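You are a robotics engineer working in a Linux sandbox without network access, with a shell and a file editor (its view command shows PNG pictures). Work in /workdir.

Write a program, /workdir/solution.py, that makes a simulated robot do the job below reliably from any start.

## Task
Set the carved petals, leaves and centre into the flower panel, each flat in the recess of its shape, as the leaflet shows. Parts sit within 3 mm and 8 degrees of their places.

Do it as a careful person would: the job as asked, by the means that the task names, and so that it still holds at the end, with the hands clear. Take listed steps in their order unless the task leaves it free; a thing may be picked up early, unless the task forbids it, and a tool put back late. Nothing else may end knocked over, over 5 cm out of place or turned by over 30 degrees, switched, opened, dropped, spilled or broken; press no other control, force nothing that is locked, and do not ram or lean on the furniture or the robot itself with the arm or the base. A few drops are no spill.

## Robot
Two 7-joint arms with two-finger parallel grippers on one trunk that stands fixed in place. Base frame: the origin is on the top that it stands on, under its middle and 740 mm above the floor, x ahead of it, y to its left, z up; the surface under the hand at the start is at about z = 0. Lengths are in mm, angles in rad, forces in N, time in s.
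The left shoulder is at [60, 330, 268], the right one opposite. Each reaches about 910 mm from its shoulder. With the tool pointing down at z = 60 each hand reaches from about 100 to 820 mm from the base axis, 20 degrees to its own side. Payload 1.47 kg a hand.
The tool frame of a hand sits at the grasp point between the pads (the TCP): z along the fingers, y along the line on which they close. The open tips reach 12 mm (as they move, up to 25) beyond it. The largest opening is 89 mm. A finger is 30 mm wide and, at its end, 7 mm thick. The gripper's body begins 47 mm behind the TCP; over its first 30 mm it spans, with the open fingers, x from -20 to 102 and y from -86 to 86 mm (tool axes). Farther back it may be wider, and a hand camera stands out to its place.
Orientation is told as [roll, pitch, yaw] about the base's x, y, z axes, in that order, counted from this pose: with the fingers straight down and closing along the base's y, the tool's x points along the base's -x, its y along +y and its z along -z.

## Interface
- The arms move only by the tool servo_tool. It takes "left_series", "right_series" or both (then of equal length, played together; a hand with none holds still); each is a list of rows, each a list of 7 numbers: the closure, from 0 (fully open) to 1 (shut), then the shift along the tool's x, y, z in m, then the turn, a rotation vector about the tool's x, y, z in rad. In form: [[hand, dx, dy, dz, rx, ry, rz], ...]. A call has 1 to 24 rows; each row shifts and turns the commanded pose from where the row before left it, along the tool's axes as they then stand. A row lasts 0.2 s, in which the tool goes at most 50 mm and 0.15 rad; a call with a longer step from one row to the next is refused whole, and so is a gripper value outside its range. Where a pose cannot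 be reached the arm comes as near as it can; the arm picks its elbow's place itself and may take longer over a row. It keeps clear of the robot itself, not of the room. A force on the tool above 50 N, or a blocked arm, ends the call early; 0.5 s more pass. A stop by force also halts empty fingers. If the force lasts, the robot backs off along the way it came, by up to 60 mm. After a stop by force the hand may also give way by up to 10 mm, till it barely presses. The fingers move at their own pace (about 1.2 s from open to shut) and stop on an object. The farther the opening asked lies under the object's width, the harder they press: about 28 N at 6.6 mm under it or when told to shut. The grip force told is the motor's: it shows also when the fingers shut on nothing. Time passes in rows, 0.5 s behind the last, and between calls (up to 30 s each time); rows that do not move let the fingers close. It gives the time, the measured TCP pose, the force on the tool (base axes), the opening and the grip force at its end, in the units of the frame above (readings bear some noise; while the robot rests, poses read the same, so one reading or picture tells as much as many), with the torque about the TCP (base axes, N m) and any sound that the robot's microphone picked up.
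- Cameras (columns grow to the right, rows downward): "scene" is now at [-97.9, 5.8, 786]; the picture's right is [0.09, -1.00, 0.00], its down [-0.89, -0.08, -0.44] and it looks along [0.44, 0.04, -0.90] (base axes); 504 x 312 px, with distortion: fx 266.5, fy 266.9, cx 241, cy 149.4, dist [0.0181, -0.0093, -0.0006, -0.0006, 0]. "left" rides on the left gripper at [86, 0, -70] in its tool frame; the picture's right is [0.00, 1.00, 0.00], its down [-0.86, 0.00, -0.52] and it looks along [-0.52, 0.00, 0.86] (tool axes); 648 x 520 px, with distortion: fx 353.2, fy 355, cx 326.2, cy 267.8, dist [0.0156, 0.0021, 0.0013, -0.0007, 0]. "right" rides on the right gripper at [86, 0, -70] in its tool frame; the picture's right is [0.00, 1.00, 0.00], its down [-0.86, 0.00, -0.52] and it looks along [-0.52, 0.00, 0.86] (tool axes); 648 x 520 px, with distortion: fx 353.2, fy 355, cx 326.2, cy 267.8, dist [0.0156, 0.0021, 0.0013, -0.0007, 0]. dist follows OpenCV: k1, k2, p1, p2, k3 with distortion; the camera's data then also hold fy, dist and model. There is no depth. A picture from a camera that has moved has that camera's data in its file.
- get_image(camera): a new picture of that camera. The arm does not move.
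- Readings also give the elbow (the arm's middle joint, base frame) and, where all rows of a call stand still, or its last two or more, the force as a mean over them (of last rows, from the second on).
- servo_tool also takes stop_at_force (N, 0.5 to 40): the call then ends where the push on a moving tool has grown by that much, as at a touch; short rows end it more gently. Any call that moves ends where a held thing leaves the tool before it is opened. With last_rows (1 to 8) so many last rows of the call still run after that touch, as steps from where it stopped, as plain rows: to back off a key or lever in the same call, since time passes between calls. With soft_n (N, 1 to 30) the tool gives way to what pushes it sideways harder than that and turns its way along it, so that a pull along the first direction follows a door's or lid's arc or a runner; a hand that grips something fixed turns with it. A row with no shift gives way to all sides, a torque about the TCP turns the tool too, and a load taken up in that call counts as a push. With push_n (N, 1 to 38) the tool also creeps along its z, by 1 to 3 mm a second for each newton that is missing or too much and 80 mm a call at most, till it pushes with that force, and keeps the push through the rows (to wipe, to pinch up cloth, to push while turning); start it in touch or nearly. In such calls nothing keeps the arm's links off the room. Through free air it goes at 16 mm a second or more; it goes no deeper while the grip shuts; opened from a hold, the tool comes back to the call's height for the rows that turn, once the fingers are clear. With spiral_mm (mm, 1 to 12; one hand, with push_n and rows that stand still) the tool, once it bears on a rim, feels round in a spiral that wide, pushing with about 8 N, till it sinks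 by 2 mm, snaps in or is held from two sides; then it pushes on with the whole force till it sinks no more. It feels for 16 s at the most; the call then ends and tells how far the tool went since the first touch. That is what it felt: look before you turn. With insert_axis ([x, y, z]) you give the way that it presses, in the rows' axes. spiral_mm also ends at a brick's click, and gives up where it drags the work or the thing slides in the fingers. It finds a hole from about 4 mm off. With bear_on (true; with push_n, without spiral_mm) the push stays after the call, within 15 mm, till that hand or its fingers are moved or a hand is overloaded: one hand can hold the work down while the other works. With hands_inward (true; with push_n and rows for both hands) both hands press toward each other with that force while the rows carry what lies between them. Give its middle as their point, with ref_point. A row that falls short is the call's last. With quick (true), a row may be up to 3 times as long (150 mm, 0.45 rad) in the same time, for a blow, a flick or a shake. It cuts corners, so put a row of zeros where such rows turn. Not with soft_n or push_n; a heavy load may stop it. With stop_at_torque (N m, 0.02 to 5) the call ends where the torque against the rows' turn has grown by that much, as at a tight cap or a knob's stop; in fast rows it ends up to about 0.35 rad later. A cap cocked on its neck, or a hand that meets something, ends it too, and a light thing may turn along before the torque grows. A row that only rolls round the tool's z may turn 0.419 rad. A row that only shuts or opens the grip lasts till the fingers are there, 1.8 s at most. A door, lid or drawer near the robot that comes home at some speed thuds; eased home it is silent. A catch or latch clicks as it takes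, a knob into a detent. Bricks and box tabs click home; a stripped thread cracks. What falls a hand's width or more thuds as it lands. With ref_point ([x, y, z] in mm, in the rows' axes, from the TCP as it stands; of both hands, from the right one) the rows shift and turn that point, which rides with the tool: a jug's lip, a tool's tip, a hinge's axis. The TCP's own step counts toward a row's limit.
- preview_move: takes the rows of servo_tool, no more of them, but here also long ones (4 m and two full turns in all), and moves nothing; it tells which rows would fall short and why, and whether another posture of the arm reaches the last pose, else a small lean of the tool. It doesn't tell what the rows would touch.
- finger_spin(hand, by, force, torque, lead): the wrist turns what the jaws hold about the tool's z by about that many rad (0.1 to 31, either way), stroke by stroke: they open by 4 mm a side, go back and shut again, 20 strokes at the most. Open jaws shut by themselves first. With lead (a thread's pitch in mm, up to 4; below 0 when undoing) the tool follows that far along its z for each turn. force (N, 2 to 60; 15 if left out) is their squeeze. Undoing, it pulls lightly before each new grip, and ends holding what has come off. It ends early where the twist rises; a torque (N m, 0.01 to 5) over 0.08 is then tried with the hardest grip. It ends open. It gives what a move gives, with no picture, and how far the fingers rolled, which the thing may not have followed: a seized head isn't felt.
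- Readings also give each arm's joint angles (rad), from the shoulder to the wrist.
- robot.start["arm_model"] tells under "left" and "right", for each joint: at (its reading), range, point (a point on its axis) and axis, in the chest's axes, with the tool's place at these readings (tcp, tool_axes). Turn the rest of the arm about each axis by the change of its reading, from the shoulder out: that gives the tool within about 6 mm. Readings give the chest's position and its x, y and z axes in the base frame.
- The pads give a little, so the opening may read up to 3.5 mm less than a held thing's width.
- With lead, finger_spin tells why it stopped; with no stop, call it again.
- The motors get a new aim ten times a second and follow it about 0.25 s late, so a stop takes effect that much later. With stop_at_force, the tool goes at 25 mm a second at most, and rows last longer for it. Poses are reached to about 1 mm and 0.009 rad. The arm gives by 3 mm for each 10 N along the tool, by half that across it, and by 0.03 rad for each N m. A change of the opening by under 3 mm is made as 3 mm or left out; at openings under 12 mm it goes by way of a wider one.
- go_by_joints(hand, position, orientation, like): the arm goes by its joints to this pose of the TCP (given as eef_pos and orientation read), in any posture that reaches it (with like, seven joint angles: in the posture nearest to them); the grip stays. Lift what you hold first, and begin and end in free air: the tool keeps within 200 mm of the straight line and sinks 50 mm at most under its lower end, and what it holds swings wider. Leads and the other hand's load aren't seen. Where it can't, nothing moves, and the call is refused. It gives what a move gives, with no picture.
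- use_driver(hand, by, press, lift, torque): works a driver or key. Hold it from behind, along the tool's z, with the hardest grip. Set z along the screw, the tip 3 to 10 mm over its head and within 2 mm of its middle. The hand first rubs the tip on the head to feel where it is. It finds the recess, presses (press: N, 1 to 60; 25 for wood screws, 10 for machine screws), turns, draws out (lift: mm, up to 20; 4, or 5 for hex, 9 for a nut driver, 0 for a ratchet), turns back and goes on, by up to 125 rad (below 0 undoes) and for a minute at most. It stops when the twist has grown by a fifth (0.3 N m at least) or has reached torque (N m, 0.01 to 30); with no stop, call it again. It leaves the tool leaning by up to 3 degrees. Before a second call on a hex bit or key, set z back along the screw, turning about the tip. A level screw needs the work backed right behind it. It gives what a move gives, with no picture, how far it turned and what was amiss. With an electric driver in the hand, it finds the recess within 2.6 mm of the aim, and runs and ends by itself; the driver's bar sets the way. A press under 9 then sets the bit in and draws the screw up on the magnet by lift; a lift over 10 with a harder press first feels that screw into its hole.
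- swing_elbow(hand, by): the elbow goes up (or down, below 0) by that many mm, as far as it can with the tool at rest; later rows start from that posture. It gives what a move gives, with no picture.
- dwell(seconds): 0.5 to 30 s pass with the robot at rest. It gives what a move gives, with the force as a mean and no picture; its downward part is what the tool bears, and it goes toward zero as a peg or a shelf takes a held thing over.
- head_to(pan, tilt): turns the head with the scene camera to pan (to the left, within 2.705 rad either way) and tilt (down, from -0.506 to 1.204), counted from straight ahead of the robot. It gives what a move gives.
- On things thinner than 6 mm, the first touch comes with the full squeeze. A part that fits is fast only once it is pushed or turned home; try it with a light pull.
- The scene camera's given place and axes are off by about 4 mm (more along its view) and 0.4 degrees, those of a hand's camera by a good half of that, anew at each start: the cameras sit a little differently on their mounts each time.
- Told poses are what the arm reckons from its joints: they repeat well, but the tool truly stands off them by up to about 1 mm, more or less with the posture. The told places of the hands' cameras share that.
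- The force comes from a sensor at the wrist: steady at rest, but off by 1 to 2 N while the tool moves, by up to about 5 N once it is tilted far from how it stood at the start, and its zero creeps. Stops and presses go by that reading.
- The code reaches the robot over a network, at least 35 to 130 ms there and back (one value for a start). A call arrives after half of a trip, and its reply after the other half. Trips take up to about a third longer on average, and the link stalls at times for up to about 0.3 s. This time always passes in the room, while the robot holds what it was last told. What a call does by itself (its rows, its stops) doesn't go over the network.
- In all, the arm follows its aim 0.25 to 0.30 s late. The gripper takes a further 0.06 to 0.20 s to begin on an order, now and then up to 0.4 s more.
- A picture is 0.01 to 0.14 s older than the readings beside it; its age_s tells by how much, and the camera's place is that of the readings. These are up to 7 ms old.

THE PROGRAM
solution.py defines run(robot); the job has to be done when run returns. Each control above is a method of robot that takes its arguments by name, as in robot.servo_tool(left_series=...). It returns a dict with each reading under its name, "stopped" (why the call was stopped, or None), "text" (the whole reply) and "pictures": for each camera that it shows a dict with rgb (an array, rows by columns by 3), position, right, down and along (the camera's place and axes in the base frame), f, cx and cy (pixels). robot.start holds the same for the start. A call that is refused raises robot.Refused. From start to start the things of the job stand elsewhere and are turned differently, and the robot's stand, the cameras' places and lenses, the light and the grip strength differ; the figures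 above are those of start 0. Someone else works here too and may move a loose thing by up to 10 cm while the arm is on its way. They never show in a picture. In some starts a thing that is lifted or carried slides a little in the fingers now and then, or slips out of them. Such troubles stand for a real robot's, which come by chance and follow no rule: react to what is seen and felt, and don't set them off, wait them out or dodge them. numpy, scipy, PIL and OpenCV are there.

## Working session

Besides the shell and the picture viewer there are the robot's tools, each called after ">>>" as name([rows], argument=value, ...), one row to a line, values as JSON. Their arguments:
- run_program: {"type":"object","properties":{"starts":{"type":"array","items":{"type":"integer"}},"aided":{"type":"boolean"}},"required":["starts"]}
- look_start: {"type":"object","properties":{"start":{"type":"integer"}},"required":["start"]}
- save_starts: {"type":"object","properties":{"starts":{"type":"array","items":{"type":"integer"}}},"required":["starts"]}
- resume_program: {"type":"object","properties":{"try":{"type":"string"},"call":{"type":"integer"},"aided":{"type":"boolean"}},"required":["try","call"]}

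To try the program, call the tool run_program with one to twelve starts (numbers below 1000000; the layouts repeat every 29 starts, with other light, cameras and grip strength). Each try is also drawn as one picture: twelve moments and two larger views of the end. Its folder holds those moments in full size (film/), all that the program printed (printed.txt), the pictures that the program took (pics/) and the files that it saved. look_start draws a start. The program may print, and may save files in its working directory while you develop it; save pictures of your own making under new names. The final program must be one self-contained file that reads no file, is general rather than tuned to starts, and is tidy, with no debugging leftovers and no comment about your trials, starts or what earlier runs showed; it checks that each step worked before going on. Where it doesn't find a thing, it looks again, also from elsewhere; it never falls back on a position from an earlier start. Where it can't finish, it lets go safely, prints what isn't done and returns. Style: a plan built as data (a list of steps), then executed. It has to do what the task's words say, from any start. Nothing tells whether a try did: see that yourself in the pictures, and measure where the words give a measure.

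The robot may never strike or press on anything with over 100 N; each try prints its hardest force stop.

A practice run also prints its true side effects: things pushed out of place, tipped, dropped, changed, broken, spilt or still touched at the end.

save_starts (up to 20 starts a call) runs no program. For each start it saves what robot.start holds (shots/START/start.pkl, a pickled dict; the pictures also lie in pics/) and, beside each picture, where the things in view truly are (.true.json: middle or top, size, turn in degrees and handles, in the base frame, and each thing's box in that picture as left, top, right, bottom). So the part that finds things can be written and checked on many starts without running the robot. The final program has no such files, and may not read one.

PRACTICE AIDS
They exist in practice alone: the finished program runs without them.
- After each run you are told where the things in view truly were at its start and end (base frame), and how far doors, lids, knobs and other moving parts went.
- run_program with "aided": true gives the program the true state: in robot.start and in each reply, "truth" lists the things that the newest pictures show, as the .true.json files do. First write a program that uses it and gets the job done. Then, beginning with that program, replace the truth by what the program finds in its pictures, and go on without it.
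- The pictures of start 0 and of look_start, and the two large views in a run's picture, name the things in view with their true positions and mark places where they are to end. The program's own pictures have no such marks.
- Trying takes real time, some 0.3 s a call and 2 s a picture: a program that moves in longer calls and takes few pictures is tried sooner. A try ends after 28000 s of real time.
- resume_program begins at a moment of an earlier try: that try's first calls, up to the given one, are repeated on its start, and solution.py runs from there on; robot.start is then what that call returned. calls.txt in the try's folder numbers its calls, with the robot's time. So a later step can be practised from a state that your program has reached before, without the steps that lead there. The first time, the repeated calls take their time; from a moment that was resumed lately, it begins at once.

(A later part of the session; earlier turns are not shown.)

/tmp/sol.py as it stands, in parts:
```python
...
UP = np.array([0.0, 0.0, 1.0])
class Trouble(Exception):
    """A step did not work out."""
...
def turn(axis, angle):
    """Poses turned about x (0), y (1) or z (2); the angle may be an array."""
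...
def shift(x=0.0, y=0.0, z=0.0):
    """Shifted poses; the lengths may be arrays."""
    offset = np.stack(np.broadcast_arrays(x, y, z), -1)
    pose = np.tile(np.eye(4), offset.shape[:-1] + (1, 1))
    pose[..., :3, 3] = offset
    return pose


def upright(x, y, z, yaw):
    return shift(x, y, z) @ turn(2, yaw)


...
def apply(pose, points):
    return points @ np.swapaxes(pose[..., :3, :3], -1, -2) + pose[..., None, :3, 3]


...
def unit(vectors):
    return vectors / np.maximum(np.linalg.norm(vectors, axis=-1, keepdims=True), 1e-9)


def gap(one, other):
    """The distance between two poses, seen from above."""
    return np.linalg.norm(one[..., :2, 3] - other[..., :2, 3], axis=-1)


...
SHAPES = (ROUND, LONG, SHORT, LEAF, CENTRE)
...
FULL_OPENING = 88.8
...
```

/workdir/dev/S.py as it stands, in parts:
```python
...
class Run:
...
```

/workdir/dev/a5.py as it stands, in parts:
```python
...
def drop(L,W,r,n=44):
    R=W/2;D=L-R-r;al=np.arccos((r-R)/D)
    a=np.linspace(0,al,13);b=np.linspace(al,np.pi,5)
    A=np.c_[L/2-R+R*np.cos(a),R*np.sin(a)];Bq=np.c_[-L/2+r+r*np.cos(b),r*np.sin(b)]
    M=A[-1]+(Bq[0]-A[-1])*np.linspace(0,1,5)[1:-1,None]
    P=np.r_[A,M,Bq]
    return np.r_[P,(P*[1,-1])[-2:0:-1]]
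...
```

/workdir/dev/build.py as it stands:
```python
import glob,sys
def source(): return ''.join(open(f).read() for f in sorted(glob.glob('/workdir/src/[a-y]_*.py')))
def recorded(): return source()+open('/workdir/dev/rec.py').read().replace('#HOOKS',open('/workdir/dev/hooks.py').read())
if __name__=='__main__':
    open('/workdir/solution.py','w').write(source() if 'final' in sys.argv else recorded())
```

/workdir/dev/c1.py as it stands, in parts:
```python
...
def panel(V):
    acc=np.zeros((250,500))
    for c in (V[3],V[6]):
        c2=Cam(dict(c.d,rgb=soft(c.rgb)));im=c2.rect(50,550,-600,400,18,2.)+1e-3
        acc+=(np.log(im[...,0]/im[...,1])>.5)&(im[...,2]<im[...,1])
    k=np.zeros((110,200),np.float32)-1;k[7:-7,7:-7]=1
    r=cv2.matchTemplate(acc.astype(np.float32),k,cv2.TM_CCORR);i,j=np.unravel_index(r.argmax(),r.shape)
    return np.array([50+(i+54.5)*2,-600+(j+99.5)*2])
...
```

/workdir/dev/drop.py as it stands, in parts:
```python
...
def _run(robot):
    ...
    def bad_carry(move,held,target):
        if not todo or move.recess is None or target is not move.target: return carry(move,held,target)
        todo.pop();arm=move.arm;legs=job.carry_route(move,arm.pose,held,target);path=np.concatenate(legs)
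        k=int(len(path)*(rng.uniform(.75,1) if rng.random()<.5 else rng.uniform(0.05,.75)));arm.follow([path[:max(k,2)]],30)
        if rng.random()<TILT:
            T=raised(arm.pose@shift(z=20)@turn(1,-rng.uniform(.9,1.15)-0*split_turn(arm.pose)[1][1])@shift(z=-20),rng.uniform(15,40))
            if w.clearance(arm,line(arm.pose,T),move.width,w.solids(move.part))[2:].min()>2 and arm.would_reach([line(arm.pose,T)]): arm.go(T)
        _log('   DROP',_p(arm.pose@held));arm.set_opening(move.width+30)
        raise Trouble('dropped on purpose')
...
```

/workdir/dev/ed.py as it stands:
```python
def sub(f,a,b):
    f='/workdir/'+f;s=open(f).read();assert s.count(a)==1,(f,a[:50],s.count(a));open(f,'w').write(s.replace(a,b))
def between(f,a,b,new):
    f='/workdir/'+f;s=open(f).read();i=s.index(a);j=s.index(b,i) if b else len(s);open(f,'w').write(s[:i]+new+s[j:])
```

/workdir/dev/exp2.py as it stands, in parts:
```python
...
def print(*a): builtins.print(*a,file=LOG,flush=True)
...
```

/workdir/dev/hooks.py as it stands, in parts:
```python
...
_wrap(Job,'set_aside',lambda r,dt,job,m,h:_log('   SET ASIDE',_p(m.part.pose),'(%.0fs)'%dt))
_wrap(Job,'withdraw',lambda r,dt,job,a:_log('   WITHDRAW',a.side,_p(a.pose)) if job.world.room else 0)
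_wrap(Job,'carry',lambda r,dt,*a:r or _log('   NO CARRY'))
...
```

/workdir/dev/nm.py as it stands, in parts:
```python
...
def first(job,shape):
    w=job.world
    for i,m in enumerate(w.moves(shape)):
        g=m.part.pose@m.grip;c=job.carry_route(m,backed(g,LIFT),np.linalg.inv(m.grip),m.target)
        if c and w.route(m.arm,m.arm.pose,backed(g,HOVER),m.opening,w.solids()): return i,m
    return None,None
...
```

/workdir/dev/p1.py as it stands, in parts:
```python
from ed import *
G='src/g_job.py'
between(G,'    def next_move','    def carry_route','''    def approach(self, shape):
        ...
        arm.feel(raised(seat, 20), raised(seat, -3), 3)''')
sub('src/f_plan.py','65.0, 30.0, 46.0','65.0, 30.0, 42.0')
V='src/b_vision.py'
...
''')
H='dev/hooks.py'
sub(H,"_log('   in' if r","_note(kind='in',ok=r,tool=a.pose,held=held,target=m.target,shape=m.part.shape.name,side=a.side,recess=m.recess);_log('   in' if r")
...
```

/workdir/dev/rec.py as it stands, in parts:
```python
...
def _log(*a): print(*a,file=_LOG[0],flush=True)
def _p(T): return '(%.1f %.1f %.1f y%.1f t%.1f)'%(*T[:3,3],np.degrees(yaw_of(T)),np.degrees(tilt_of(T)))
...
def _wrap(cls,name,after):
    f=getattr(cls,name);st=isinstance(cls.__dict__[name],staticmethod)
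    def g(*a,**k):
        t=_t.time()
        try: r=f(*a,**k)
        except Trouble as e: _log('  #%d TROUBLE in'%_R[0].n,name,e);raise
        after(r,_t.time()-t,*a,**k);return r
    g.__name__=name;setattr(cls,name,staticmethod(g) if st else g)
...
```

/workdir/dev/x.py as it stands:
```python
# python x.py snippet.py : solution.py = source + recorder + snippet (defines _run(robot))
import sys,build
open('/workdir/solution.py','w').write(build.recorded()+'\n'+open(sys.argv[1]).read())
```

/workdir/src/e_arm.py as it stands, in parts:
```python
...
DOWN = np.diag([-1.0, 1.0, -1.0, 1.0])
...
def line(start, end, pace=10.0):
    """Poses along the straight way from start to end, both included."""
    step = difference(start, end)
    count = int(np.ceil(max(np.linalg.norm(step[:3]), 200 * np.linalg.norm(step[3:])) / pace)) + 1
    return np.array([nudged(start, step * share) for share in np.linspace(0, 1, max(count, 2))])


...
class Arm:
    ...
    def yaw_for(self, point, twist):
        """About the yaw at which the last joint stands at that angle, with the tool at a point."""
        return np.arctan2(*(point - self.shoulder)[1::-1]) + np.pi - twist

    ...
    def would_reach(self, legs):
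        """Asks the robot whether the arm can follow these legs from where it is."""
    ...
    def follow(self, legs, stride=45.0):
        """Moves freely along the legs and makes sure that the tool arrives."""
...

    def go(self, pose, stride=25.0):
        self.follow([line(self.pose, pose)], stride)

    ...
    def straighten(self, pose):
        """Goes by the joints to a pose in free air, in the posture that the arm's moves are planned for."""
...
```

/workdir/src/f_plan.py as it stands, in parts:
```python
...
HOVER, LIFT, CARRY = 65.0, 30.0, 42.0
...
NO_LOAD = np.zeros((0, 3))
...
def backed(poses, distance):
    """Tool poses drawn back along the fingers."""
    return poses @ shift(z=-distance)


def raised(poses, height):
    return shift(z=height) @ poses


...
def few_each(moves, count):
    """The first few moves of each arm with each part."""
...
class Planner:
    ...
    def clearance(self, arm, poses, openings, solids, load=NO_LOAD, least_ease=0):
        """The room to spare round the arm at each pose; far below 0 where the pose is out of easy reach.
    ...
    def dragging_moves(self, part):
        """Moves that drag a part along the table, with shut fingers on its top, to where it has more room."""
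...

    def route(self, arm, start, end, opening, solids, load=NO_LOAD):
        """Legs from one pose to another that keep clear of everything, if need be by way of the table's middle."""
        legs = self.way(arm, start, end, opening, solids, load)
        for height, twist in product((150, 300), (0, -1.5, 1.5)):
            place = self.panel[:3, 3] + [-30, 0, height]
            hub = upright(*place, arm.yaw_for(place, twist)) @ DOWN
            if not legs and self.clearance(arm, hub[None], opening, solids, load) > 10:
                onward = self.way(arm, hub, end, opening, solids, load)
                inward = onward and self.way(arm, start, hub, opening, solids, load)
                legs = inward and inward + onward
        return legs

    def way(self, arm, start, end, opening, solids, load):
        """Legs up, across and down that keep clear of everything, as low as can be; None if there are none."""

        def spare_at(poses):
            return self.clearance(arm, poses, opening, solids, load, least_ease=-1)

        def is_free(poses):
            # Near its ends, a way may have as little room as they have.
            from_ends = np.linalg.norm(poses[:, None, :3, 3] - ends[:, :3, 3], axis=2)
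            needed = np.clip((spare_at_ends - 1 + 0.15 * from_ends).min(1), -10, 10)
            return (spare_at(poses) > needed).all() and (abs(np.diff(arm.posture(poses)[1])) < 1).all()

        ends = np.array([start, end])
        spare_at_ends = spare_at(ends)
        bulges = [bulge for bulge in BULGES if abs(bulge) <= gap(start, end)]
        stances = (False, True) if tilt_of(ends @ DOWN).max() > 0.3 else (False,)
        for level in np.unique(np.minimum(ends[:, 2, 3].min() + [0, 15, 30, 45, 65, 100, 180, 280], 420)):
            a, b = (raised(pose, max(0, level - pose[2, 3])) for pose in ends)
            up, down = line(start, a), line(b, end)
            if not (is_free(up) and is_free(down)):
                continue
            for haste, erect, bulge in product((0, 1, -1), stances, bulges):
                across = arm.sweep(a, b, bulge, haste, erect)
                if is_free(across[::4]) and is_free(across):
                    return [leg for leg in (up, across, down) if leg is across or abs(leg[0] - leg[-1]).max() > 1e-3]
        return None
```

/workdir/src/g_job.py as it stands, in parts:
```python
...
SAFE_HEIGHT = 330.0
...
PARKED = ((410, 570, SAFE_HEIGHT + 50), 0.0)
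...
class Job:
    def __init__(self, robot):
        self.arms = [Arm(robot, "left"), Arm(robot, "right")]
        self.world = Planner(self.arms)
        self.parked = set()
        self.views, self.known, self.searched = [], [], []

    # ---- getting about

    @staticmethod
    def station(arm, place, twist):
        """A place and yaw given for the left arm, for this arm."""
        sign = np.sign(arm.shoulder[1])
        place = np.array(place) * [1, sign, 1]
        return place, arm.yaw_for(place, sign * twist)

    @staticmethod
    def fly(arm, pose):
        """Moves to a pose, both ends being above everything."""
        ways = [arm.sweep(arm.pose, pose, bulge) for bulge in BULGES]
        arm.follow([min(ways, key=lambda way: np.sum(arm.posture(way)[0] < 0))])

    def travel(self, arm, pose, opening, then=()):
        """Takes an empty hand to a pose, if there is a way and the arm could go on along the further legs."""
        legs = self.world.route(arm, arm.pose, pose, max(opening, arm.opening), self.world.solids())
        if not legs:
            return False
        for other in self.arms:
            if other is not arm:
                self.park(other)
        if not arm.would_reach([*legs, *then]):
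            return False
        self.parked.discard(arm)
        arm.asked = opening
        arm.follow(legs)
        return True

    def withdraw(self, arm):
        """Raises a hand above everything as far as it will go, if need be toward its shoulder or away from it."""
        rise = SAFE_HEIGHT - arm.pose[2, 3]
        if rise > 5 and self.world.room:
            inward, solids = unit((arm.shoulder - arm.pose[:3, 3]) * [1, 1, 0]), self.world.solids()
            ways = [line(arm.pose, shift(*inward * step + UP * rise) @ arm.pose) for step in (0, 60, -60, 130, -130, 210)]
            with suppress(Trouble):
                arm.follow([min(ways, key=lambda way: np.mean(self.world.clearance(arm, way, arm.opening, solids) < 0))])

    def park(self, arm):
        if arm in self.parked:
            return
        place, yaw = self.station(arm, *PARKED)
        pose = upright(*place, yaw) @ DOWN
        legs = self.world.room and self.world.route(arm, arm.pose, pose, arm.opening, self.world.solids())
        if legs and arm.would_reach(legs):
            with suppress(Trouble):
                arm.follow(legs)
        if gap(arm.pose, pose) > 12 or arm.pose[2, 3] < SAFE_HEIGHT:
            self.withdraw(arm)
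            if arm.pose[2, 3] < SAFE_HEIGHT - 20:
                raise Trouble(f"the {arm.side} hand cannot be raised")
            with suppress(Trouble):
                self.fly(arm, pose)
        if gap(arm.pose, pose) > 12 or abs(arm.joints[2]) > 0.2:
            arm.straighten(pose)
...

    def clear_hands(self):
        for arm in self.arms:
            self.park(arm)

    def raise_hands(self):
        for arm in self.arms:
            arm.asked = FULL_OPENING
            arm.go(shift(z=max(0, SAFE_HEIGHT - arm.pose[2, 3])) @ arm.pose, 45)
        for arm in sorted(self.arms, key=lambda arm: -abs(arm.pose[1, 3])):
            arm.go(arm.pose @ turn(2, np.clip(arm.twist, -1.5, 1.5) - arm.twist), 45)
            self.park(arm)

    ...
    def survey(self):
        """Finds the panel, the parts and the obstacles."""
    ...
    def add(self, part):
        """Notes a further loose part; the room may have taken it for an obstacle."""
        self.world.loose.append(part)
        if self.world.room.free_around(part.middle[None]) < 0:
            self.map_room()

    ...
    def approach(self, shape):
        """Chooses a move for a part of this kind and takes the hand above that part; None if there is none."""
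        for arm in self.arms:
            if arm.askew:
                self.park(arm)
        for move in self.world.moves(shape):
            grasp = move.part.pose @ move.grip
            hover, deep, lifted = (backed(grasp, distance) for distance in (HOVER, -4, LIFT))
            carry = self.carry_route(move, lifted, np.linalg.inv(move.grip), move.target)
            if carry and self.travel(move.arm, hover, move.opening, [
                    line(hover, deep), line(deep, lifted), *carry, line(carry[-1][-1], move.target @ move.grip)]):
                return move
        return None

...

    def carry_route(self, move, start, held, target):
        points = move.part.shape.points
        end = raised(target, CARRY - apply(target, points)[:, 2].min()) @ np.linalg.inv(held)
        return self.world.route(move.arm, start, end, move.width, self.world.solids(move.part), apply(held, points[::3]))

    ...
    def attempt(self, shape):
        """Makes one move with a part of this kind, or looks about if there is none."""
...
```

```bash
cd /workdir/dev; cat > e_.py <<'E'
from ed import *
between('src/f_plan.py','    def route(self, arm','    def way(self','''    def routes(self, arm, start, end, opening, solids, load=NO_LOAD):
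        """Lists of legs from one pose to another that keep clear of everything: direct, then by way of the panel."""
        direct = self.way(arm, start, end, opening, solids, load)
        if direct:
            yield direct
        for height, twist in product((150, 300), (0, -1.5, 1.5)):
            place = self.panel[:3, 3] + [-30, 0, height]
            hub = upright(*place, arm.yaw_for(place, twist)) @ DOWN
            if self.clearance(arm, hub[None], opening, solids, load) > 10:
                onward = self.way(arm, hub, end, opening, solids, load)
                inward = onward and self.way(arm, start, hub, opening, solids, load)
                if inward:
                    yield inward + onward

''')
between('src/g_job.py','    def travel(self, arm','    def clear_hands','''    def travel(self, arm, pose, opening, then=()):
        """Takes an empty hand to a pose, if there is a way and the arm could go on along the further legs."""
        for legs in islice(self.world.routes(arm, arm.pose, pose, max(opening, arm.opening), self.world.solids()), 2):
            self.park(next(other for other in self.arms if other is not arm))
            if arm.would_reach([*legs, *then]):
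                self.parked.discard(arm)
                arm.asked = opening
                arm.follow(legs)
                return True
        return False

    def escapes(self, arm):
        """Ways for a hand to get above everything, going aside on the way if need be; the clearest first."""
        inward, solids = unit((arm.shoulder - arm.pose[:3, 3]) * [1, 1, 0]), self.world.solids()
        asides = [step * turn(2, k * np.pi / 3)[:3, :3] @ inward for step in (60, 150) for k in (0, 3, 1, -1, 2, -2)]
        ways = []
        for aside, share in product([np.zeros(3)] + asides, (0.5, 0.0)):
            middle = shift(*aside + share * (SAFE_HEIGHT - arm.pose[2, 3]) * UP) @ arm.pose
            ways.append([line(arm.pose, middle), line(middle, raised(middle, SAFE_HEIGHT - middle[2, 3]))])
        return sorted(ways, key=lambda legs: np.sum(self.world.clearance(
            arm, np.concatenate(legs), arm.opening, solids, least_ease=-1) < 0))[:12]

    def park(self, arm):
        if arm in self.parked:
            return
        place, yaw = self.station(arm, *PARKED)
        pose = upright(*place, yaw) @ DOWN
        if self.world.room:
            with suppress(Trouble):
                arm.follow_any(self.world.routes(arm, arm.pose, pose, arm.opening, self.world.solids()))
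            if arm.pose[2, 3] < SAFE_HEIGHT - 20 and not arm.follow_any(self.escapes(arm)):
                raise Trouble(f"the {arm.side} hand cannot be raised")
        if gap(arm.pose, pose) > 12:
            with suppress(Trouble):
                self.fly(arm, pose)
        if gap(arm.pose, pose) > 12 or abs(arm.joints[2]) > 0.2:
            arm.straighten(pose)
        self.parked.add(arm)

''')
sub('src/e_arm.py','''    def go(self, pose, stride=25.0):''','''    def follow_any(self, routes, stride=45.0):
        """Follows the first of the routes that is in reach; tells whether there was one."""
        legs = next(filter(self.would_reach, routes), None)
        if legs:
            self.follow(legs, stride)
        return bool(legs)

    def go(self, pose, stride=25.0):''')
sub('src/g_job.py','''            carry = self.carry_route(move, lifted, np.linalg.inv(move.grip), move.target)
''','''            carry = next(self.carry_routes(move, lifted, np.linalg.inv(move.grip), move.target), None)
''')
between('src/g_job.py','    def carry_route(self','    @staticmethod\n    def check_width','''    def carry_routes(self, move, start, held, target):
        points, solids = move.part.shape.points, self.world.solids(move.part)
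        end = raised(target, CARRY - apply(target, points)[:, 2].min()) @ np.linalg.inv(held)
        return self.world.routes(move.arm, start, end, move.width, solids, apply(held, points[::3]))

    def carry(self, move, held, target):
        """Takes the held part to above its target, if there is a way."""
        return move.arm.follow_any(self.carry_routes(move, move.arm.pose, held, target), 30)

''')
s=open('hooks.py').read()
s=s.replace("_wrap(Job,'withdraw',lambda r,dt,job,a:_log('   WITHDRAW',a.side,_p(a.pose)) if job.world.room else 0)","_wrap(Job,'escapes',lambda r,dt,job,a:_log('   WITHDRAW',a.side,_p(a.pose)))")
open('hooks.py','w').write(s)
sub('dev/drop.py','legs=job.carry_route(move,arm.pose,held,target);path','legs=next(job.carry_routes(move,arm.pose,held,target));path')
sub('dev/nm.py','c=job.carry_route(m,backed(g,LIFT),np.linalg.inv(m.grip),m.target)','c=next(job.carry_routes(m,backed(g,LIFT),np.linalg.inv(m.grip),m.target),None)')
sub('dev/nm.py','w.route(m.arm,m.arm.pose,backed(g,HOVER),m.opening,w.solids())','next(w.routes(m.arm,m.arm.pose,backed(g,HOVER),m.opening,w.solids()),None)')
E
python e_.py; cat > stuck.py <<'E'
def _run(robot):
    job=Job(robot);job.raise_hands();job.survey();w=job.world;arm=job.arms[0]
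    def at(p,o):
        T=shift(*p);T[:3,:3]=Rotation.from_euler('xyz',o).as_matrix();return T@DOWN
    for mode in (0,1):
        for T in (at([251.0, -331.0, 124.1],[0.003, -0.05, -2.28]),at([228.4, -342.1, 129.1],[0.007, 0.347, 1.424]),at([228.0, -337.8, 153.8],[0.002, -0.354, -1.56])):
            _log('travel',job.travel(arm,T,FULL_OPENING),_p(arm.pose))
        if mode: w.routes,r=(lambda *a:iter(())),w.routes
        job.park(arm);_log('parked',_p(arm.pose),arm.joints)
    w.routes=r
    for shape in SHAPES:
        w.moves=lambda s:(m for part in w.loose if part.shape is s for m in few_each(w.dragging_moves(part),8))
        w.look_further=lambda s:0
        try: job.attempt(shape)
        except Trouble as t: _log('T',t)
    job.clear_hands()
E
python x.py stuck.py
```

```text
(no output)
```

>>> run_program(starts=[61], aided=true)

```text
start 61: the program ran to its end; ended at 573 s after 303 calls; force stops 0; side effects: none; picture: runs/030_start61/film.png
truly, at the start (base frame, mm): round petal middle [301.0, -366.0, 10.0], turned -34.0 degrees; round petal middle [459.0, -164.0, 10.0], turned 82.0 degrees; round petal middle [447.0, -44.0, 10.0], turned 13.0 degrees; round petal middle [357.0, -350.0, 10.0], turned 53.0 degrees; round petal middle [228.0, -355.0, 10.0], turned 114.0 degrees; round petal middle [138.0, -99.0, 10.0], turned 109.0 degrees; round petal middle [533.0, -387.0, 10.0], turned 129.0 degrees; round petal middle [568.0, -312.0, 10.0], turned 31.0 degrees; long petal middle [205.0, 344.0, 8.0], turned -151.0 degrees; long petal middle [297.0, 262.0, 8.0], turned 120.0 degrees; long petal middle [401.0, 323.0, 8.0], turned 25.0 degrees; long petal middle [484.0, 291.0, 8.0], turned -154.0 degrees; short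 petal middle [159.0, 249.0, 8.0], turned -153.0 degrees; short petal middle [430.0, 439.0, 8.0], turned 26.0 degrees; short petal middle [170.0, 89.0, 8.0], turned 45.0 degrees; short petal middle [291.0, 430.0, 8.0], turned 128.0 degrees
truly, at the end (base frame, mm): round petal middle [301.0, -366.0, 10.0], turned -34.0 degrees; round petal middle [459.0, -164.0, 10.0], turned 82.0 degrees; round petal middle [463.0, 12.0, 10.0], turned 16.0 degrees; round petal middle [357.0, -350.0, 10.0], turned 53.0 degrees; round petal middle [228.0, -355.0, 10.0], turned 114.0 degrees; round petal middle [138.0, -99.0, 10.0], turned 109.0 degrees; round petal middle [533.0, -387.0, 10.0], turned 129.0 degrees; round petal middle [568.0, -312.0, 10.0], turned 31.0 degrees; long petal middle [205.0, 344.0, 8.0], turned -151.0 degrees; long petal middle [299.0, 261.0, 8.0], turned 120.0 degrees; long petal middle [401.0, 323.0, 8.0], turned 25.0 degrees; long petal middle [484.0, 291.0, 8.0], turned -154.0 degrees; short petal middle [159.0, 249.0, 8.0], turned -153.0 degrees; short petal middle [430.0, 439.0, 8.0], turned 26.0 degrees; short petal middle [160.0, 79.0, 8.0], turned 45.0 degrees; short petal middle [291.0, 430.0, 8.0], turned 128.0 degrees
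```

```bash
cd /workdir/dev; cut -c1-200 ../runs/030_start61/log.txt | grep -v "panel fit\|SEARCH" | sed 's/row 1, 2, 3.*24 (/all (/' | head -44;  export OMP_NUM_THREADS=1 OPENBLAS_NUM_THREADS=1; cat > t_.py <<'E'
from S import *
for run in ('030_start61',):
  R=Run(run)
  for n,(name,k,r) in enumerate(R.calls):
    if name=='servo_tool' and 'push_n' in k:
        h='left' if 'left_series' in k else 'right'
        print(n,len(k[h+'_series']),np.sum(k[h+'_series'],0)[1:4]*1000,np.array(r[h+'_eef_pos'])-R.calls[n-1][2][h+'_eef_pos'],r[h+'_force'],(r['stopped'] or '')[:70],'%.1f'%(r['clock']-R.calls[n-1][2]['clock']))
E
python t_.py
```

```text
survey 58s panel (324.5 -50.0 0.0 y0.1 t0.0) [8, 4, 4, 2, 1] 18 ['[0.9 -1.2 -1.7 | 0.1 0.0 -0.0]', '[-0.5 -0.7 -3.7 | -0.1 -0.2 -0.0]'] t 101.8
travel True (252.1 -330.2 123.7 y49.5 t177.1)
travel True (227.2 -342.5 130.0 y-98.5 t160.0)
travel True (227.6 -338.0 154.2 y90.6 t159.6)
  #64 PREVIEW left hand would fall short: all (row 1: the arm would meet the other arm; short by 18.0 mm and 0.017
parked (409.5 569.1 381.6 y34.3 t179.8) [-0.461, -0.176, -0.122, 1.789, -0.024, 1.522, 0.019]
travel True (252.8 -331.4 125.5 y49.3 t177.0)
travel True (228.2 -342.0 127.9 y-98.5 t160.1)
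travel True (227.2 -337.6 154.2 y90.4 t159.4)
   WITHDRAW left (227.2 -337.6 154.2 y90.4 t159.4)
  #75 PREVIEW left hand would fall short: row 2, 4, 5, 7, 8, 9, 10, 12, 13, 14, 16, 17, 19, 20, 21, 22, 24 (row 2: the arm would meet the other arm; short by 10.0 mm and 0.0 rad; no clear posture reac
  #76 PREVIEW left hand would fall short: row 5, 6, 7, 9, 10, 11, 12, 13, 14, 15, 16, 17, 18, 20, 21, 22, 23 (row 5: the arm would meet the other arm; short by 10.0 mm and 0.0 rad; no clear posture re
  #77 PREVIEW left hand would fall short: row 2, 3, 5, 6, 7, 8, 9, 11, 12, 13, 14, 15, 17, 18, 19, 20, 21, 23, 24 (row 2: the arm would meet the other arm; short by 10.0 mm and 0.0 rad; no clear postu
  #78 PREVIEW left hand would fall short: row 3, 4, 5, 6, 7, 8, 9, 10, 11, 12, 13, 14, 15, 16, 17, 18, 19, 20, 21, 22, 23 (row 3: the arm would meet the other arm; short by 8.0 mm and 0.0 rad; no clea
  #79 PREVIEW left hand would fall short: row 3, 5, 6, 7, 8, 9, 11, 12, 13, 14, 15, 17, 18, 19, 20, 21, 23, 24 (row 3: the arm would meet the other arm; short by 10.0 mm and 0.0 rad; another posture o
parked (410.7 569.2 379.6 y34.5 t179.8) [-0.565, -0.169, -0.028, 1.791, -0.007, 1.52, 0.009]
#86 t182 MOVE left round petal (447.2 -42.7 0.0 y12.7 t0.0) -> (464.4 -84.2 0.0 y12.7 t0.0) w0.0 o0 lean [  0. -10.]/-10 twist 1.80 j3 0.49 (3s)
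   STRAY 3 [436. -40.  40.] (445.9 -39.8 30.0 y-26.3 t109.4) q 0.23 truth-est [ 26.2  55.1 -16.6] yaw 42.3 true 0
   STRAY 3 [ 548. -164.   40.] (546.9 -182.8 44.1 y152.5 t24.8) q 0.22 truth-est [-86.7  14.7 -43.5] yaw -70.5 true 0
   STRAY 3 [464.  12.  10.] (463.7 11.4 0.3 y16.6 t0.8) q 0.90 truth-est [-0.6  0.6 -0.6] yaw -0.6 true 0
#179 t347 MOVE left long petal (297.6 262.1 0.0 y120.5 t0.0) -> (339.2 244.9 0.0 y120.5 t0.0) w0.0 o0 lean [0. 0.]/0 twist 0.73 j3 -0.06 (2s)
   STRAY 3 [304. 256.  20.] (299.6 260.6 0.4 y120.6 t1.8) q 0.96 truth-est [-0.7  0.1 -0.5] yaw -0.6 true 0
#206 t388 MOVE left short petal (169.0 90.1 0.0 y44.7 t0.0) -> (137.2 58.3 0.0 y44.7 t0.0) w0.0 o0 lean [0. 0.]/0 twist -1.64 j3 0.54 (2s)
   STRAY 3 [156.  76.  10.] (159.4 79.2 -0.1 y45.1 t0.3) q 0.95 truth-est [ 0.7 -0.1  0. ] yaw -0.1 true 0
#241 t456 MOVE left leaf (456.9 115.5 0.0 y-128.5 t0.0) -> (474.1 73.9 0.0 y-128.5 t0.0) w0.0 o0 lean [  0. -20.]/-20 twist 1.16 j3 0.52 (5s)
   STRAY 3 [476. 104.  20.] (469.6 94.6 0.2 y-127.4 t0.9) q 0.92 
#275 t527 MOVE left centre (351.6 156.7 0.0 y0.0 t0.0) -> (378.4 221.3 0.0 y0.0 t0.0) w0.0 o0 lean [0. 0.]/0 twist -0.44 j3 0.33 (3s)
   STRAY 3 [352. 156.  30.] (352.3 157.7 0.3 y-172.2 t0.3) q 0.90 
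91 11 [ -7.48 -44.35   1.38] [ 16.2 -40.6  -2.1] [-0.1, 0.0, -0.1]  2.8
184 10 [ 35.88 -27.16  -0.15] [ 4.8 -1.5  0.1] [-0.2, 0.0, 0.5] stopped in row 4 (left hand): the force on the tool changed by as much 1.3
211 10 [-45.     0.53  -0.32] [-31.2 -31.9  -1.4] [-0.4, 0.4, 0.7]  2.6
246 11 [ 20.43 -39.4   -7.44] [ 19.  -41.2   1. ] [0.8, 1.4, 3.3]  2.8
280 15 [ 26.81 -64.66   0.  ] [ 26.8  64.3 -11.5] [-0.5, 0.4, -0.3]  3.7
```

```bash
cd /workdir/dev; python x.py drop.py
```

```text
(no output)
```

>>> run_program(starts=[71,72,73,74,75,76], aided=true)

```text
start 71: the program ran to its end; ended at 3012 s after 1786 calls; force stops 0; side effects: none; picture: runs/031_start71/film.png
truly, at the start (base frame, mm): round petal middle [196.0, -155.0, 10.0], turned 138.0 degrees; round petal middle [439.0, -154.0, 10.0], turned -134.0 degrees; round petal middle [548.0, -352.0, 10.0], turned -156.0 degrees; round petal middle [359.0, -297.0, 10.0], turned -9.0 degrees; round petal middle [454.0, -318.0, 10.0], turned -34.0 degrees; round petal middle [435.0, -217.0, 10.0], turned 85.0 degrees; round petal middle [191.0, -223.0, 10.0], turned 86.0 degrees; round petal middle [491.0, -392.0, 10.0], turned -35.0 degrees; long petal middle [298.0, 372.0, 8.0], turned 81.0 degrees; long petal middle [244.0, 241.0, 8.0], turned 150.0 degrees; long petal middle [202.0, 109.0, 8.0], turned -50.0 degrees; long petal middle [556.0, 311.0, 8.0], turned 19.0 degrees; short petal middle [450.0, 248.0, 8.0], turned -76.0 degrees; short petal middle [480.0, 155.0, 8.0], turned 36.0 degrees; short petal middle [432.0, 324.0, 8.0], turned 70.0 degrees; short petal middle [316.0, 273.0, 8.0], turned 85.0 degrees
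truly, at the end (base frame, mm): round petal middle [311.0, -19.0, 22.0], turned 112.0 degrees; round petal middle [337.0, -81.0, 22.0], turned -66.0 degrees; round petal middle [293.0, -37.0, 22.0], turned 155.0 degrees; round petal middle [355.0, -37.0, 22.0], turned 25.0 degrees; round petal middle [293.0, -63.0, 22.0], turned -159.0 degrees; round petal middle [355.0, -63.0, 22.0], turned -20.0 degrees; round petal middle [311.0, -81.0, 22.0], turned -110.0 degrees; round petal middle [337.0, -19.0, 22.0], turned 68.0 degrees; long petal middle [274.0, 0.0, 20.0], turned 135.0 degrees; long petal middle [374.0, -100.0, 20.0], turned -45.0 degrees; long petal middle [375.0, 1.0, 20.0], turned 45.0 degrees; long petal middle [273.0, -100.0, 20.0], turned -134.0 degrees; short petal middle [324.0, -114.0, 20.0], turned -90.0 degrees; short petal middle [260.0, -49.0, 20.0], turned -180.0 degrees; short petal middle [324.0, 14.0, 20.0], turned 90.0 degrees; short petal middle [388.0, -50.0, 20.0], turned 0.0 degrees
Not done: no centre is to be seen within reach. Still to be set: 1 x centre

start 72: the program ran to its end; ended at 2477 s after 1517 calls; force stops 0; side effects: none; picture: runs/031_start72/film.png
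truly, at the start (base frame, mm): round petal middle [343.0, -271.0, 10.0], turned 9.0 degrees; round petal middle [500.0, -167.0, 10.0], turned -117.0 degrees; round petal middle [211.0, 51.0, 10.0], turned -76.0 degrees; round petal middle [354.0, -344.0, 10.0], turned 97.0 degrees; round petal middle [510.0, -336.0, 10.0], turned -58.0 degrees; round petal middle [415.0, -367.0, 10.0], turned 106.0 degrees; round petal middle [267.0, -319.0, 10.0], turned 142.0 degrees; round petal middle [551.0, -256.0, 10.0], turned 115.0 degrees; long petal middle [188.0, 234.0, 8.0], turned 85.0 degrees; long petal middle [362.0, 271.0, 8.0], turned -31.0 degrees; long petal middle [542.0, 359.0, 8.0], turned 137.0 degrees; long petal middle [355.0, 357.0, 8.0], turned -101.0 degrees; short petal middle [500.0, 271.0, 8.0], turned 111.0 degrees; short petal middle [437.0, 199.0, 8.0], turned -126.0 degrees; short petal middle [268.0, 250.0, 8.0], turned 141.0 degrees; short petal middle [386.0, 468.0, 8.0], turned -87.0 degrees
truly, at the end (base frame, mm): round petal middle [354.0, -12.0, 22.0], turned -21.0 degrees; round petal middle [337.0, 31.0, 22.0], turned 67.0 degrees; round petal middle [293.0, 13.0, 22.0], turned 154.0 degrees; round petal middle [311.0, 31.0, 22.0], turned 112.0 degrees; round petal middle [336.0, -30.0, 22.0], turned -67.0 degrees; round petal middle [293.0, -13.0, 22.0], turned -158.0 degrees; round petal middle [311.0, -31.0, 22.0], turned -113.0 degrees; round petal middle [354.0, 12.0, 22.0], turned 22.0 degrees; long petal middle [374.0, 50.0, 20.0], turned 46.0 degrees; long petal middle [374.0, -50.0, 20.0], turned -44.0 degrees; long petal middle [274.0, 50.0, 20.0], turned 135.0 degrees; long petal middle [371.0, 299.0, 15.0], turned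 -180.0 degrees; short petal middle [500.0, 271.0, 8.0], turned 111.0 degrees; short petal middle [137.0, 13.0, 8.0], turned -66.0 degrees; short petal middle [268.0, 250.0, 8.0], turned 141.0 degrees; short petal middle [386.0, 468.0, 8.0], turned -87.0 degrees
Not done: a long petal would not go into its recess. Still to be set: 1 x long petal, 4 x short petal, 2 x leaf, 1 x centre

start 73: the program ran to its end; ended at 1612 s after 882 calls; force stops 0; side effects: none; picture: runs/031_start73/film.png
truly, at the start (base frame, mm): round petal middle [397.0, -442.0, 10.0], turned 26.0 degrees; round petal middle [346.0, -437.0, 10.0], turned 67.0 degrees; round petal middle [238.0, -378.0, 10.0], turned 22.0 degrees; round petal middle [498.0, -69.0, 10.0], turned 58.0 degrees; round petal middle [333.0, -374.0, 10.0], turned 132.0 degrees; round petal middle [534.0, -406.0, 10.0], turned 137.0 degrees; round petal middle [455.0, -429.0, 10.0], turned -15.0 degrees; round petal middle [182.0, -443.0, 10.0], turned -108.0 degrees; long petal middle [154.0, 100.0, 8.0], turned 169.0 degrees; long petal middle [438.0, 205.0, 8.0], turned -107.0 degrees; long petal middle [206.0, -69.0, 8.0], turned -132.0 degrees; long petal middle [133.0, 201.0, 8.0], turned 56.0 degrees; short petal middle [336.0, 318.0, 8.0], turned -10.0 degrees; short petal middle [172.0, 16.0, 8.0], turned 76.0 degrees; short petal middle [290.0, 133.0, 8.0], turned -1.0 degrees; short petal middle [439.0, 95.0, 8.0], turned 61.0 degrees
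truly, at the end (base frame, mm): round petal middle [355.0, -137.0, 22.0], turned 24.0 degrees; round petal middle [311.0, -119.0, 22.0], turned 111.0 degrees; round petal middle [311.0, -180.0, 22.0], turned -113.0 degrees; round petal middle [337.0, -181.0, 22.0], turned -66.0 degrees; round petal middle [337.0, -119.0, 22.0], turned 67.0 degrees; round petal middle [293.0, -163.0, 22.0], turned -158.0 degrees; round petal middle [293.0, -137.0, 22.0], turned 157.0 degrees; round petal middle [355.0, -162.0, 26.0], turned -44.0 degrees; long petal middle [154.0, 100.0, 8.0], turned 169.0 degrees; long petal middle [440.0, 205.0, 8.0], turned -106.0 degrees; long petal middle [206.0, -69.0, 8.0], turned -132.0 degrees; long petal middle [133.0, 201.0, 8.0], turned 56.0 degrees; short petal middle [336.0, 318.0, 8.0], turned -10.0 degrees; short petal middle [172.0, 16.0, 8.0], turned 76.0 degrees; short petal middle [290.0, 133.0, 8.0], turned -1.0 degrees; short petal middle [438.0, 93.0, 8.0], turned 60.0 degrees
Not done: there is no way to take a round petal. Still to be set: 1 x round petal, 4 x long petal, 4 x short petal, 2 x leaf, 1 x centre

start 74: the program ran to its end; ended at 2039 s after 1268 calls; force stops 0; side effects: none; picture: runs/031_start74/film.png
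truly, at the start (base frame, mm): round petal middle [163.0, -456.0, 10.0], turned -145.0 degrees; round petal middle [235.0, -426.0, 10.0], turned -143.0 degrees; round petal middle [433.0, -170.0, 10.0], turned 148.0 degrees; round petal middle [315.0, -392.0, 10.0], turned -49.0 degrees; round petal middle [283.0, -515.0, 10.0], turned -94.0 degrees; round petal middle [337.0, -472.0, 10.0], turned -130.0 degrees; round petal middle [418.0, -461.0, 10.0], turned 101.0 degrees; round petal middle [487.0, -520.0, 10.0], turned -25.0 degrees; long petal middle [159.0, 87.0, 8.0], turned 137.0 degrees; long petal middle [235.0, 80.0, 8.0], turned -96.0 degrees; long petal middle [473.0, 122.0, 8.0], turned 152.0 degrees; long petal middle [595.0, 145.0, 8.0], turned -9.0 degrees; short petal middle [314.0, 72.0, 8.0], turned -128.0 degrees; short petal middle [287.0, 189.0, 8.0], turned -179.0 degrees; short petal middle [481.0, 192.0, 8.0], turned -132.0 degrees; short petal middle [494.0, -210.0, 8.0], turned 176.0 degrees
truly, at the end (base frame, mm): round petal middle [337.0, -181.0, 22.0], turned -62.0 degrees; round petal middle [293.0, -163.0, 22.0], turned -157.0 degrees; round petal middle [355.0, -163.0, 22.0], turned -19.0 degrees; round petal middle [337.0, -119.0, 22.0], turned 68.0 degrees; round petal middle [293.0, -138.0, 22.0], turned 157.0 degrees; round petal middle [312.0, -181.0, 22.0], turned -114.0 degrees; round petal middle [311.0, -119.0, 22.0], turned 114.0 degrees; round petal middle [355.0, -137.0, 22.0], turned 25.0 degrees; long petal middle [274.0, -100.0, 20.0], turned 135.0 degrees; long petal middle [274.0, -201.0, 20.0], turned -136.0 degrees; long petal middle [374.0, -100.0, 20.0], turned 46.0 degrees; long petal middle [375.0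, -201.0, 20.0], turned -45.0 degrees; short petal middle [324.0, -214.0, 20.0], turned -88.0 degrees; short petal middle [260.0, -150.0, 20.0], turned -180.0 degrees; short petal middle [324.0, -86.0, 20.0], turned 90.0 degrees; short petal middle [388.0, -150.0, 20.0], turned 0.0 degrees

start 75: the program ran to its end; ended at 2247 s after 1387 calls; force stops 0; side effects: none; picture: runs/031_start75/film.png
truly, at the start (base frame, mm): round petal middle [469.0, -151.0, 10.0], turned 125.0 degrees; round petal middle [434.0, -365.0, 10.0], turned -133.0 degrees; round petal middle [336.0, -478.0, 10.0], turned 175.0 degrees; round petal middle [294.0, -433.0, 10.0], turned -122.0 degrees; round petal middle [242.0, -381.0, 10.0], turned -144.0 degrees; round petal middle [525.0, -474.0, 10.0], turned 96.0 degrees; round petal middle [418.0, -427.0, 10.0], turned -41.0 degrees; long petal middle [199.0, -197.0, 8.0], turned -149.0 degrees; long petal middle [333.0, 59.0, 8.0], turned 159.0 degrees; long petal middle [124.0, 114.0, 8.0], turned -98.0 degrees; long petal middle [397.0, 258.0, 8.0], turned 60.0 degrees; short petal middle [131.0, 225.0, 8.0], turned 83.0 degrees; short petal middle [313.0, 247.0, 8.0], turned 99.0 degrees; short petal middle [261.0, 119.0, 8.0], turned 162.0 degrees; short petal middle [510.0, 138.0, 8.0], turned -125.0 degrees; carved leaf middle [451.0, -43.0, 8.0], turned -138.0 degrees
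truly, at the end (base frame, mm): round petal middle [337.0, -181.0, 22.0], turned -68.0 degrees; round petal middle [311.0, -119.0, 22.0], turned 112.0 degrees; round petal middle [293.0, -163.0, 22.0], turned -161.0 degrees; round petal middle [311.0, -180.0, 22.0], turned -111.0 degrees; round petal middle [355.0, -163.0, 22.0], turned -22.0 degrees; round petal middle [293.0, -137.0, 22.0], turned 156.0 degrees; round petal middle [337.0, -119.0, 22.0], turned 67.0 degrees; round petal middle [354.0, -137.0, 22.0], turned 23.0 degrees; long petal middle [274.0, -100.0, 20.0], turned 135.0 degrees; long petal middle [274.0, -200.0, 20.0], turned -135.0 degrees; long petal middle [374.0, -200.0, 20.0], turned -45.0 degrees; long petal middle [374.0, -100.0, 20.0], turned 45.0 degrees; short petal middle [325.0, -214.0, 20.0], turned -90.0 degrees; short petal middle [388.0, -150.0, 20.0], turned 0.0 degrees; short petal middle [260.0, -150.0, 20.0], turned -180.0 degrees; short petal middle [324.0, -86.0, 20.0], turned 91.0 degrees

start 76: the program ran to its end; ended at 3177 s after 1869 calls; force stops 0; side effects: none; picture: runs/031_start76/film.png
truly, at the start (base frame, mm): round petal middle [245.0, -442.0, 10.0], turned -159.0 degrees; round petal middle [481.0, -477.0, 10.0], turned -135.0 degrees; round petal middle [152.0, -175.0, 10.0], turned -11.0 degrees; round petal middle [430.0, -490.0, 10.0], turned 163.0 degrees; round petal middle [599.0, -424.0, 10.0], turned 31.0 degrees; round petal middle [276.0, -390.0, 10.0], turned 26.0 degrees; round petal middle [527.0, -413.0, 10.0], turned 88.0 degrees; round petal middle [490.0, -136.0, 10.0], turned 120.0 degrees; long petal middle [373.0, 332.0, 8.0], turned -86.0 degrees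; long petal middle [644.0, 116.0, 8.0], turned -57.0 degrees; long petal middle [309.0, 173.0, 8.0], turned -97.0 degrees; long petal middle [456.0, 27.0, 8.0], turned -67.0 degrees; short petal middle [384.0, 236.0, 8.0], turned -52.0 degrees; short petal middle [403.0, 106.0, 8.0], turned 13.0 degrees; carved leaf middle [185.0, -24.0, 8.0], turned -44.0 degrees; carved leaf middle [501.0, -323.0, 8.0], turned 94.0 degrees
truly, at the end (base frame, mm): round petal middle [293.0, -137.0, 22.0], turned 154.0 degrees; round petal middle [311.0, -181.0, 22.0], turned -115.0 degrees; round petal middle [311.0, -119.0, 23.0], turned 118.0 degrees; round petal middle [293.0, -163.0, 22.0], turned -158.0 degrees; round petal middle [355.0, -137.0, 22.0], turned 21.0 degrees; round petal middle [337.0, -119.0, 22.0], turned 66.0 degrees; round petal middle [337.0, -181.0, 22.0], turned -67.0 degrees; round petal middle [355.0, -163.0, 22.0], turned -22.0 degrees; long petal middle [374.0, -200.0, 20.0], turned -45.0 degrees; long petal middle [374.0, -100.0, 20.0], turned 45.0 degrees; long petal middle [273.0, -200.0, 20.0], turned -134.0 degrees; long petal middle [274.0, -100.0, 20.0], turned 135.0 degrees; short petal middle [325.0, -214.0, 20.0], turned -89.0 degrees; short petal middle [324.0, -86.0, 20.0], turned 90.0 degrees; short petal middle [388.0, -150.0, 20.0], turned 0.0 degrees; short petal middle [260.0, -150.0, 20.0], turned -179.0 degrees
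Not done: no centre is to be seen within reach. Still to be set: 1 x centre
```

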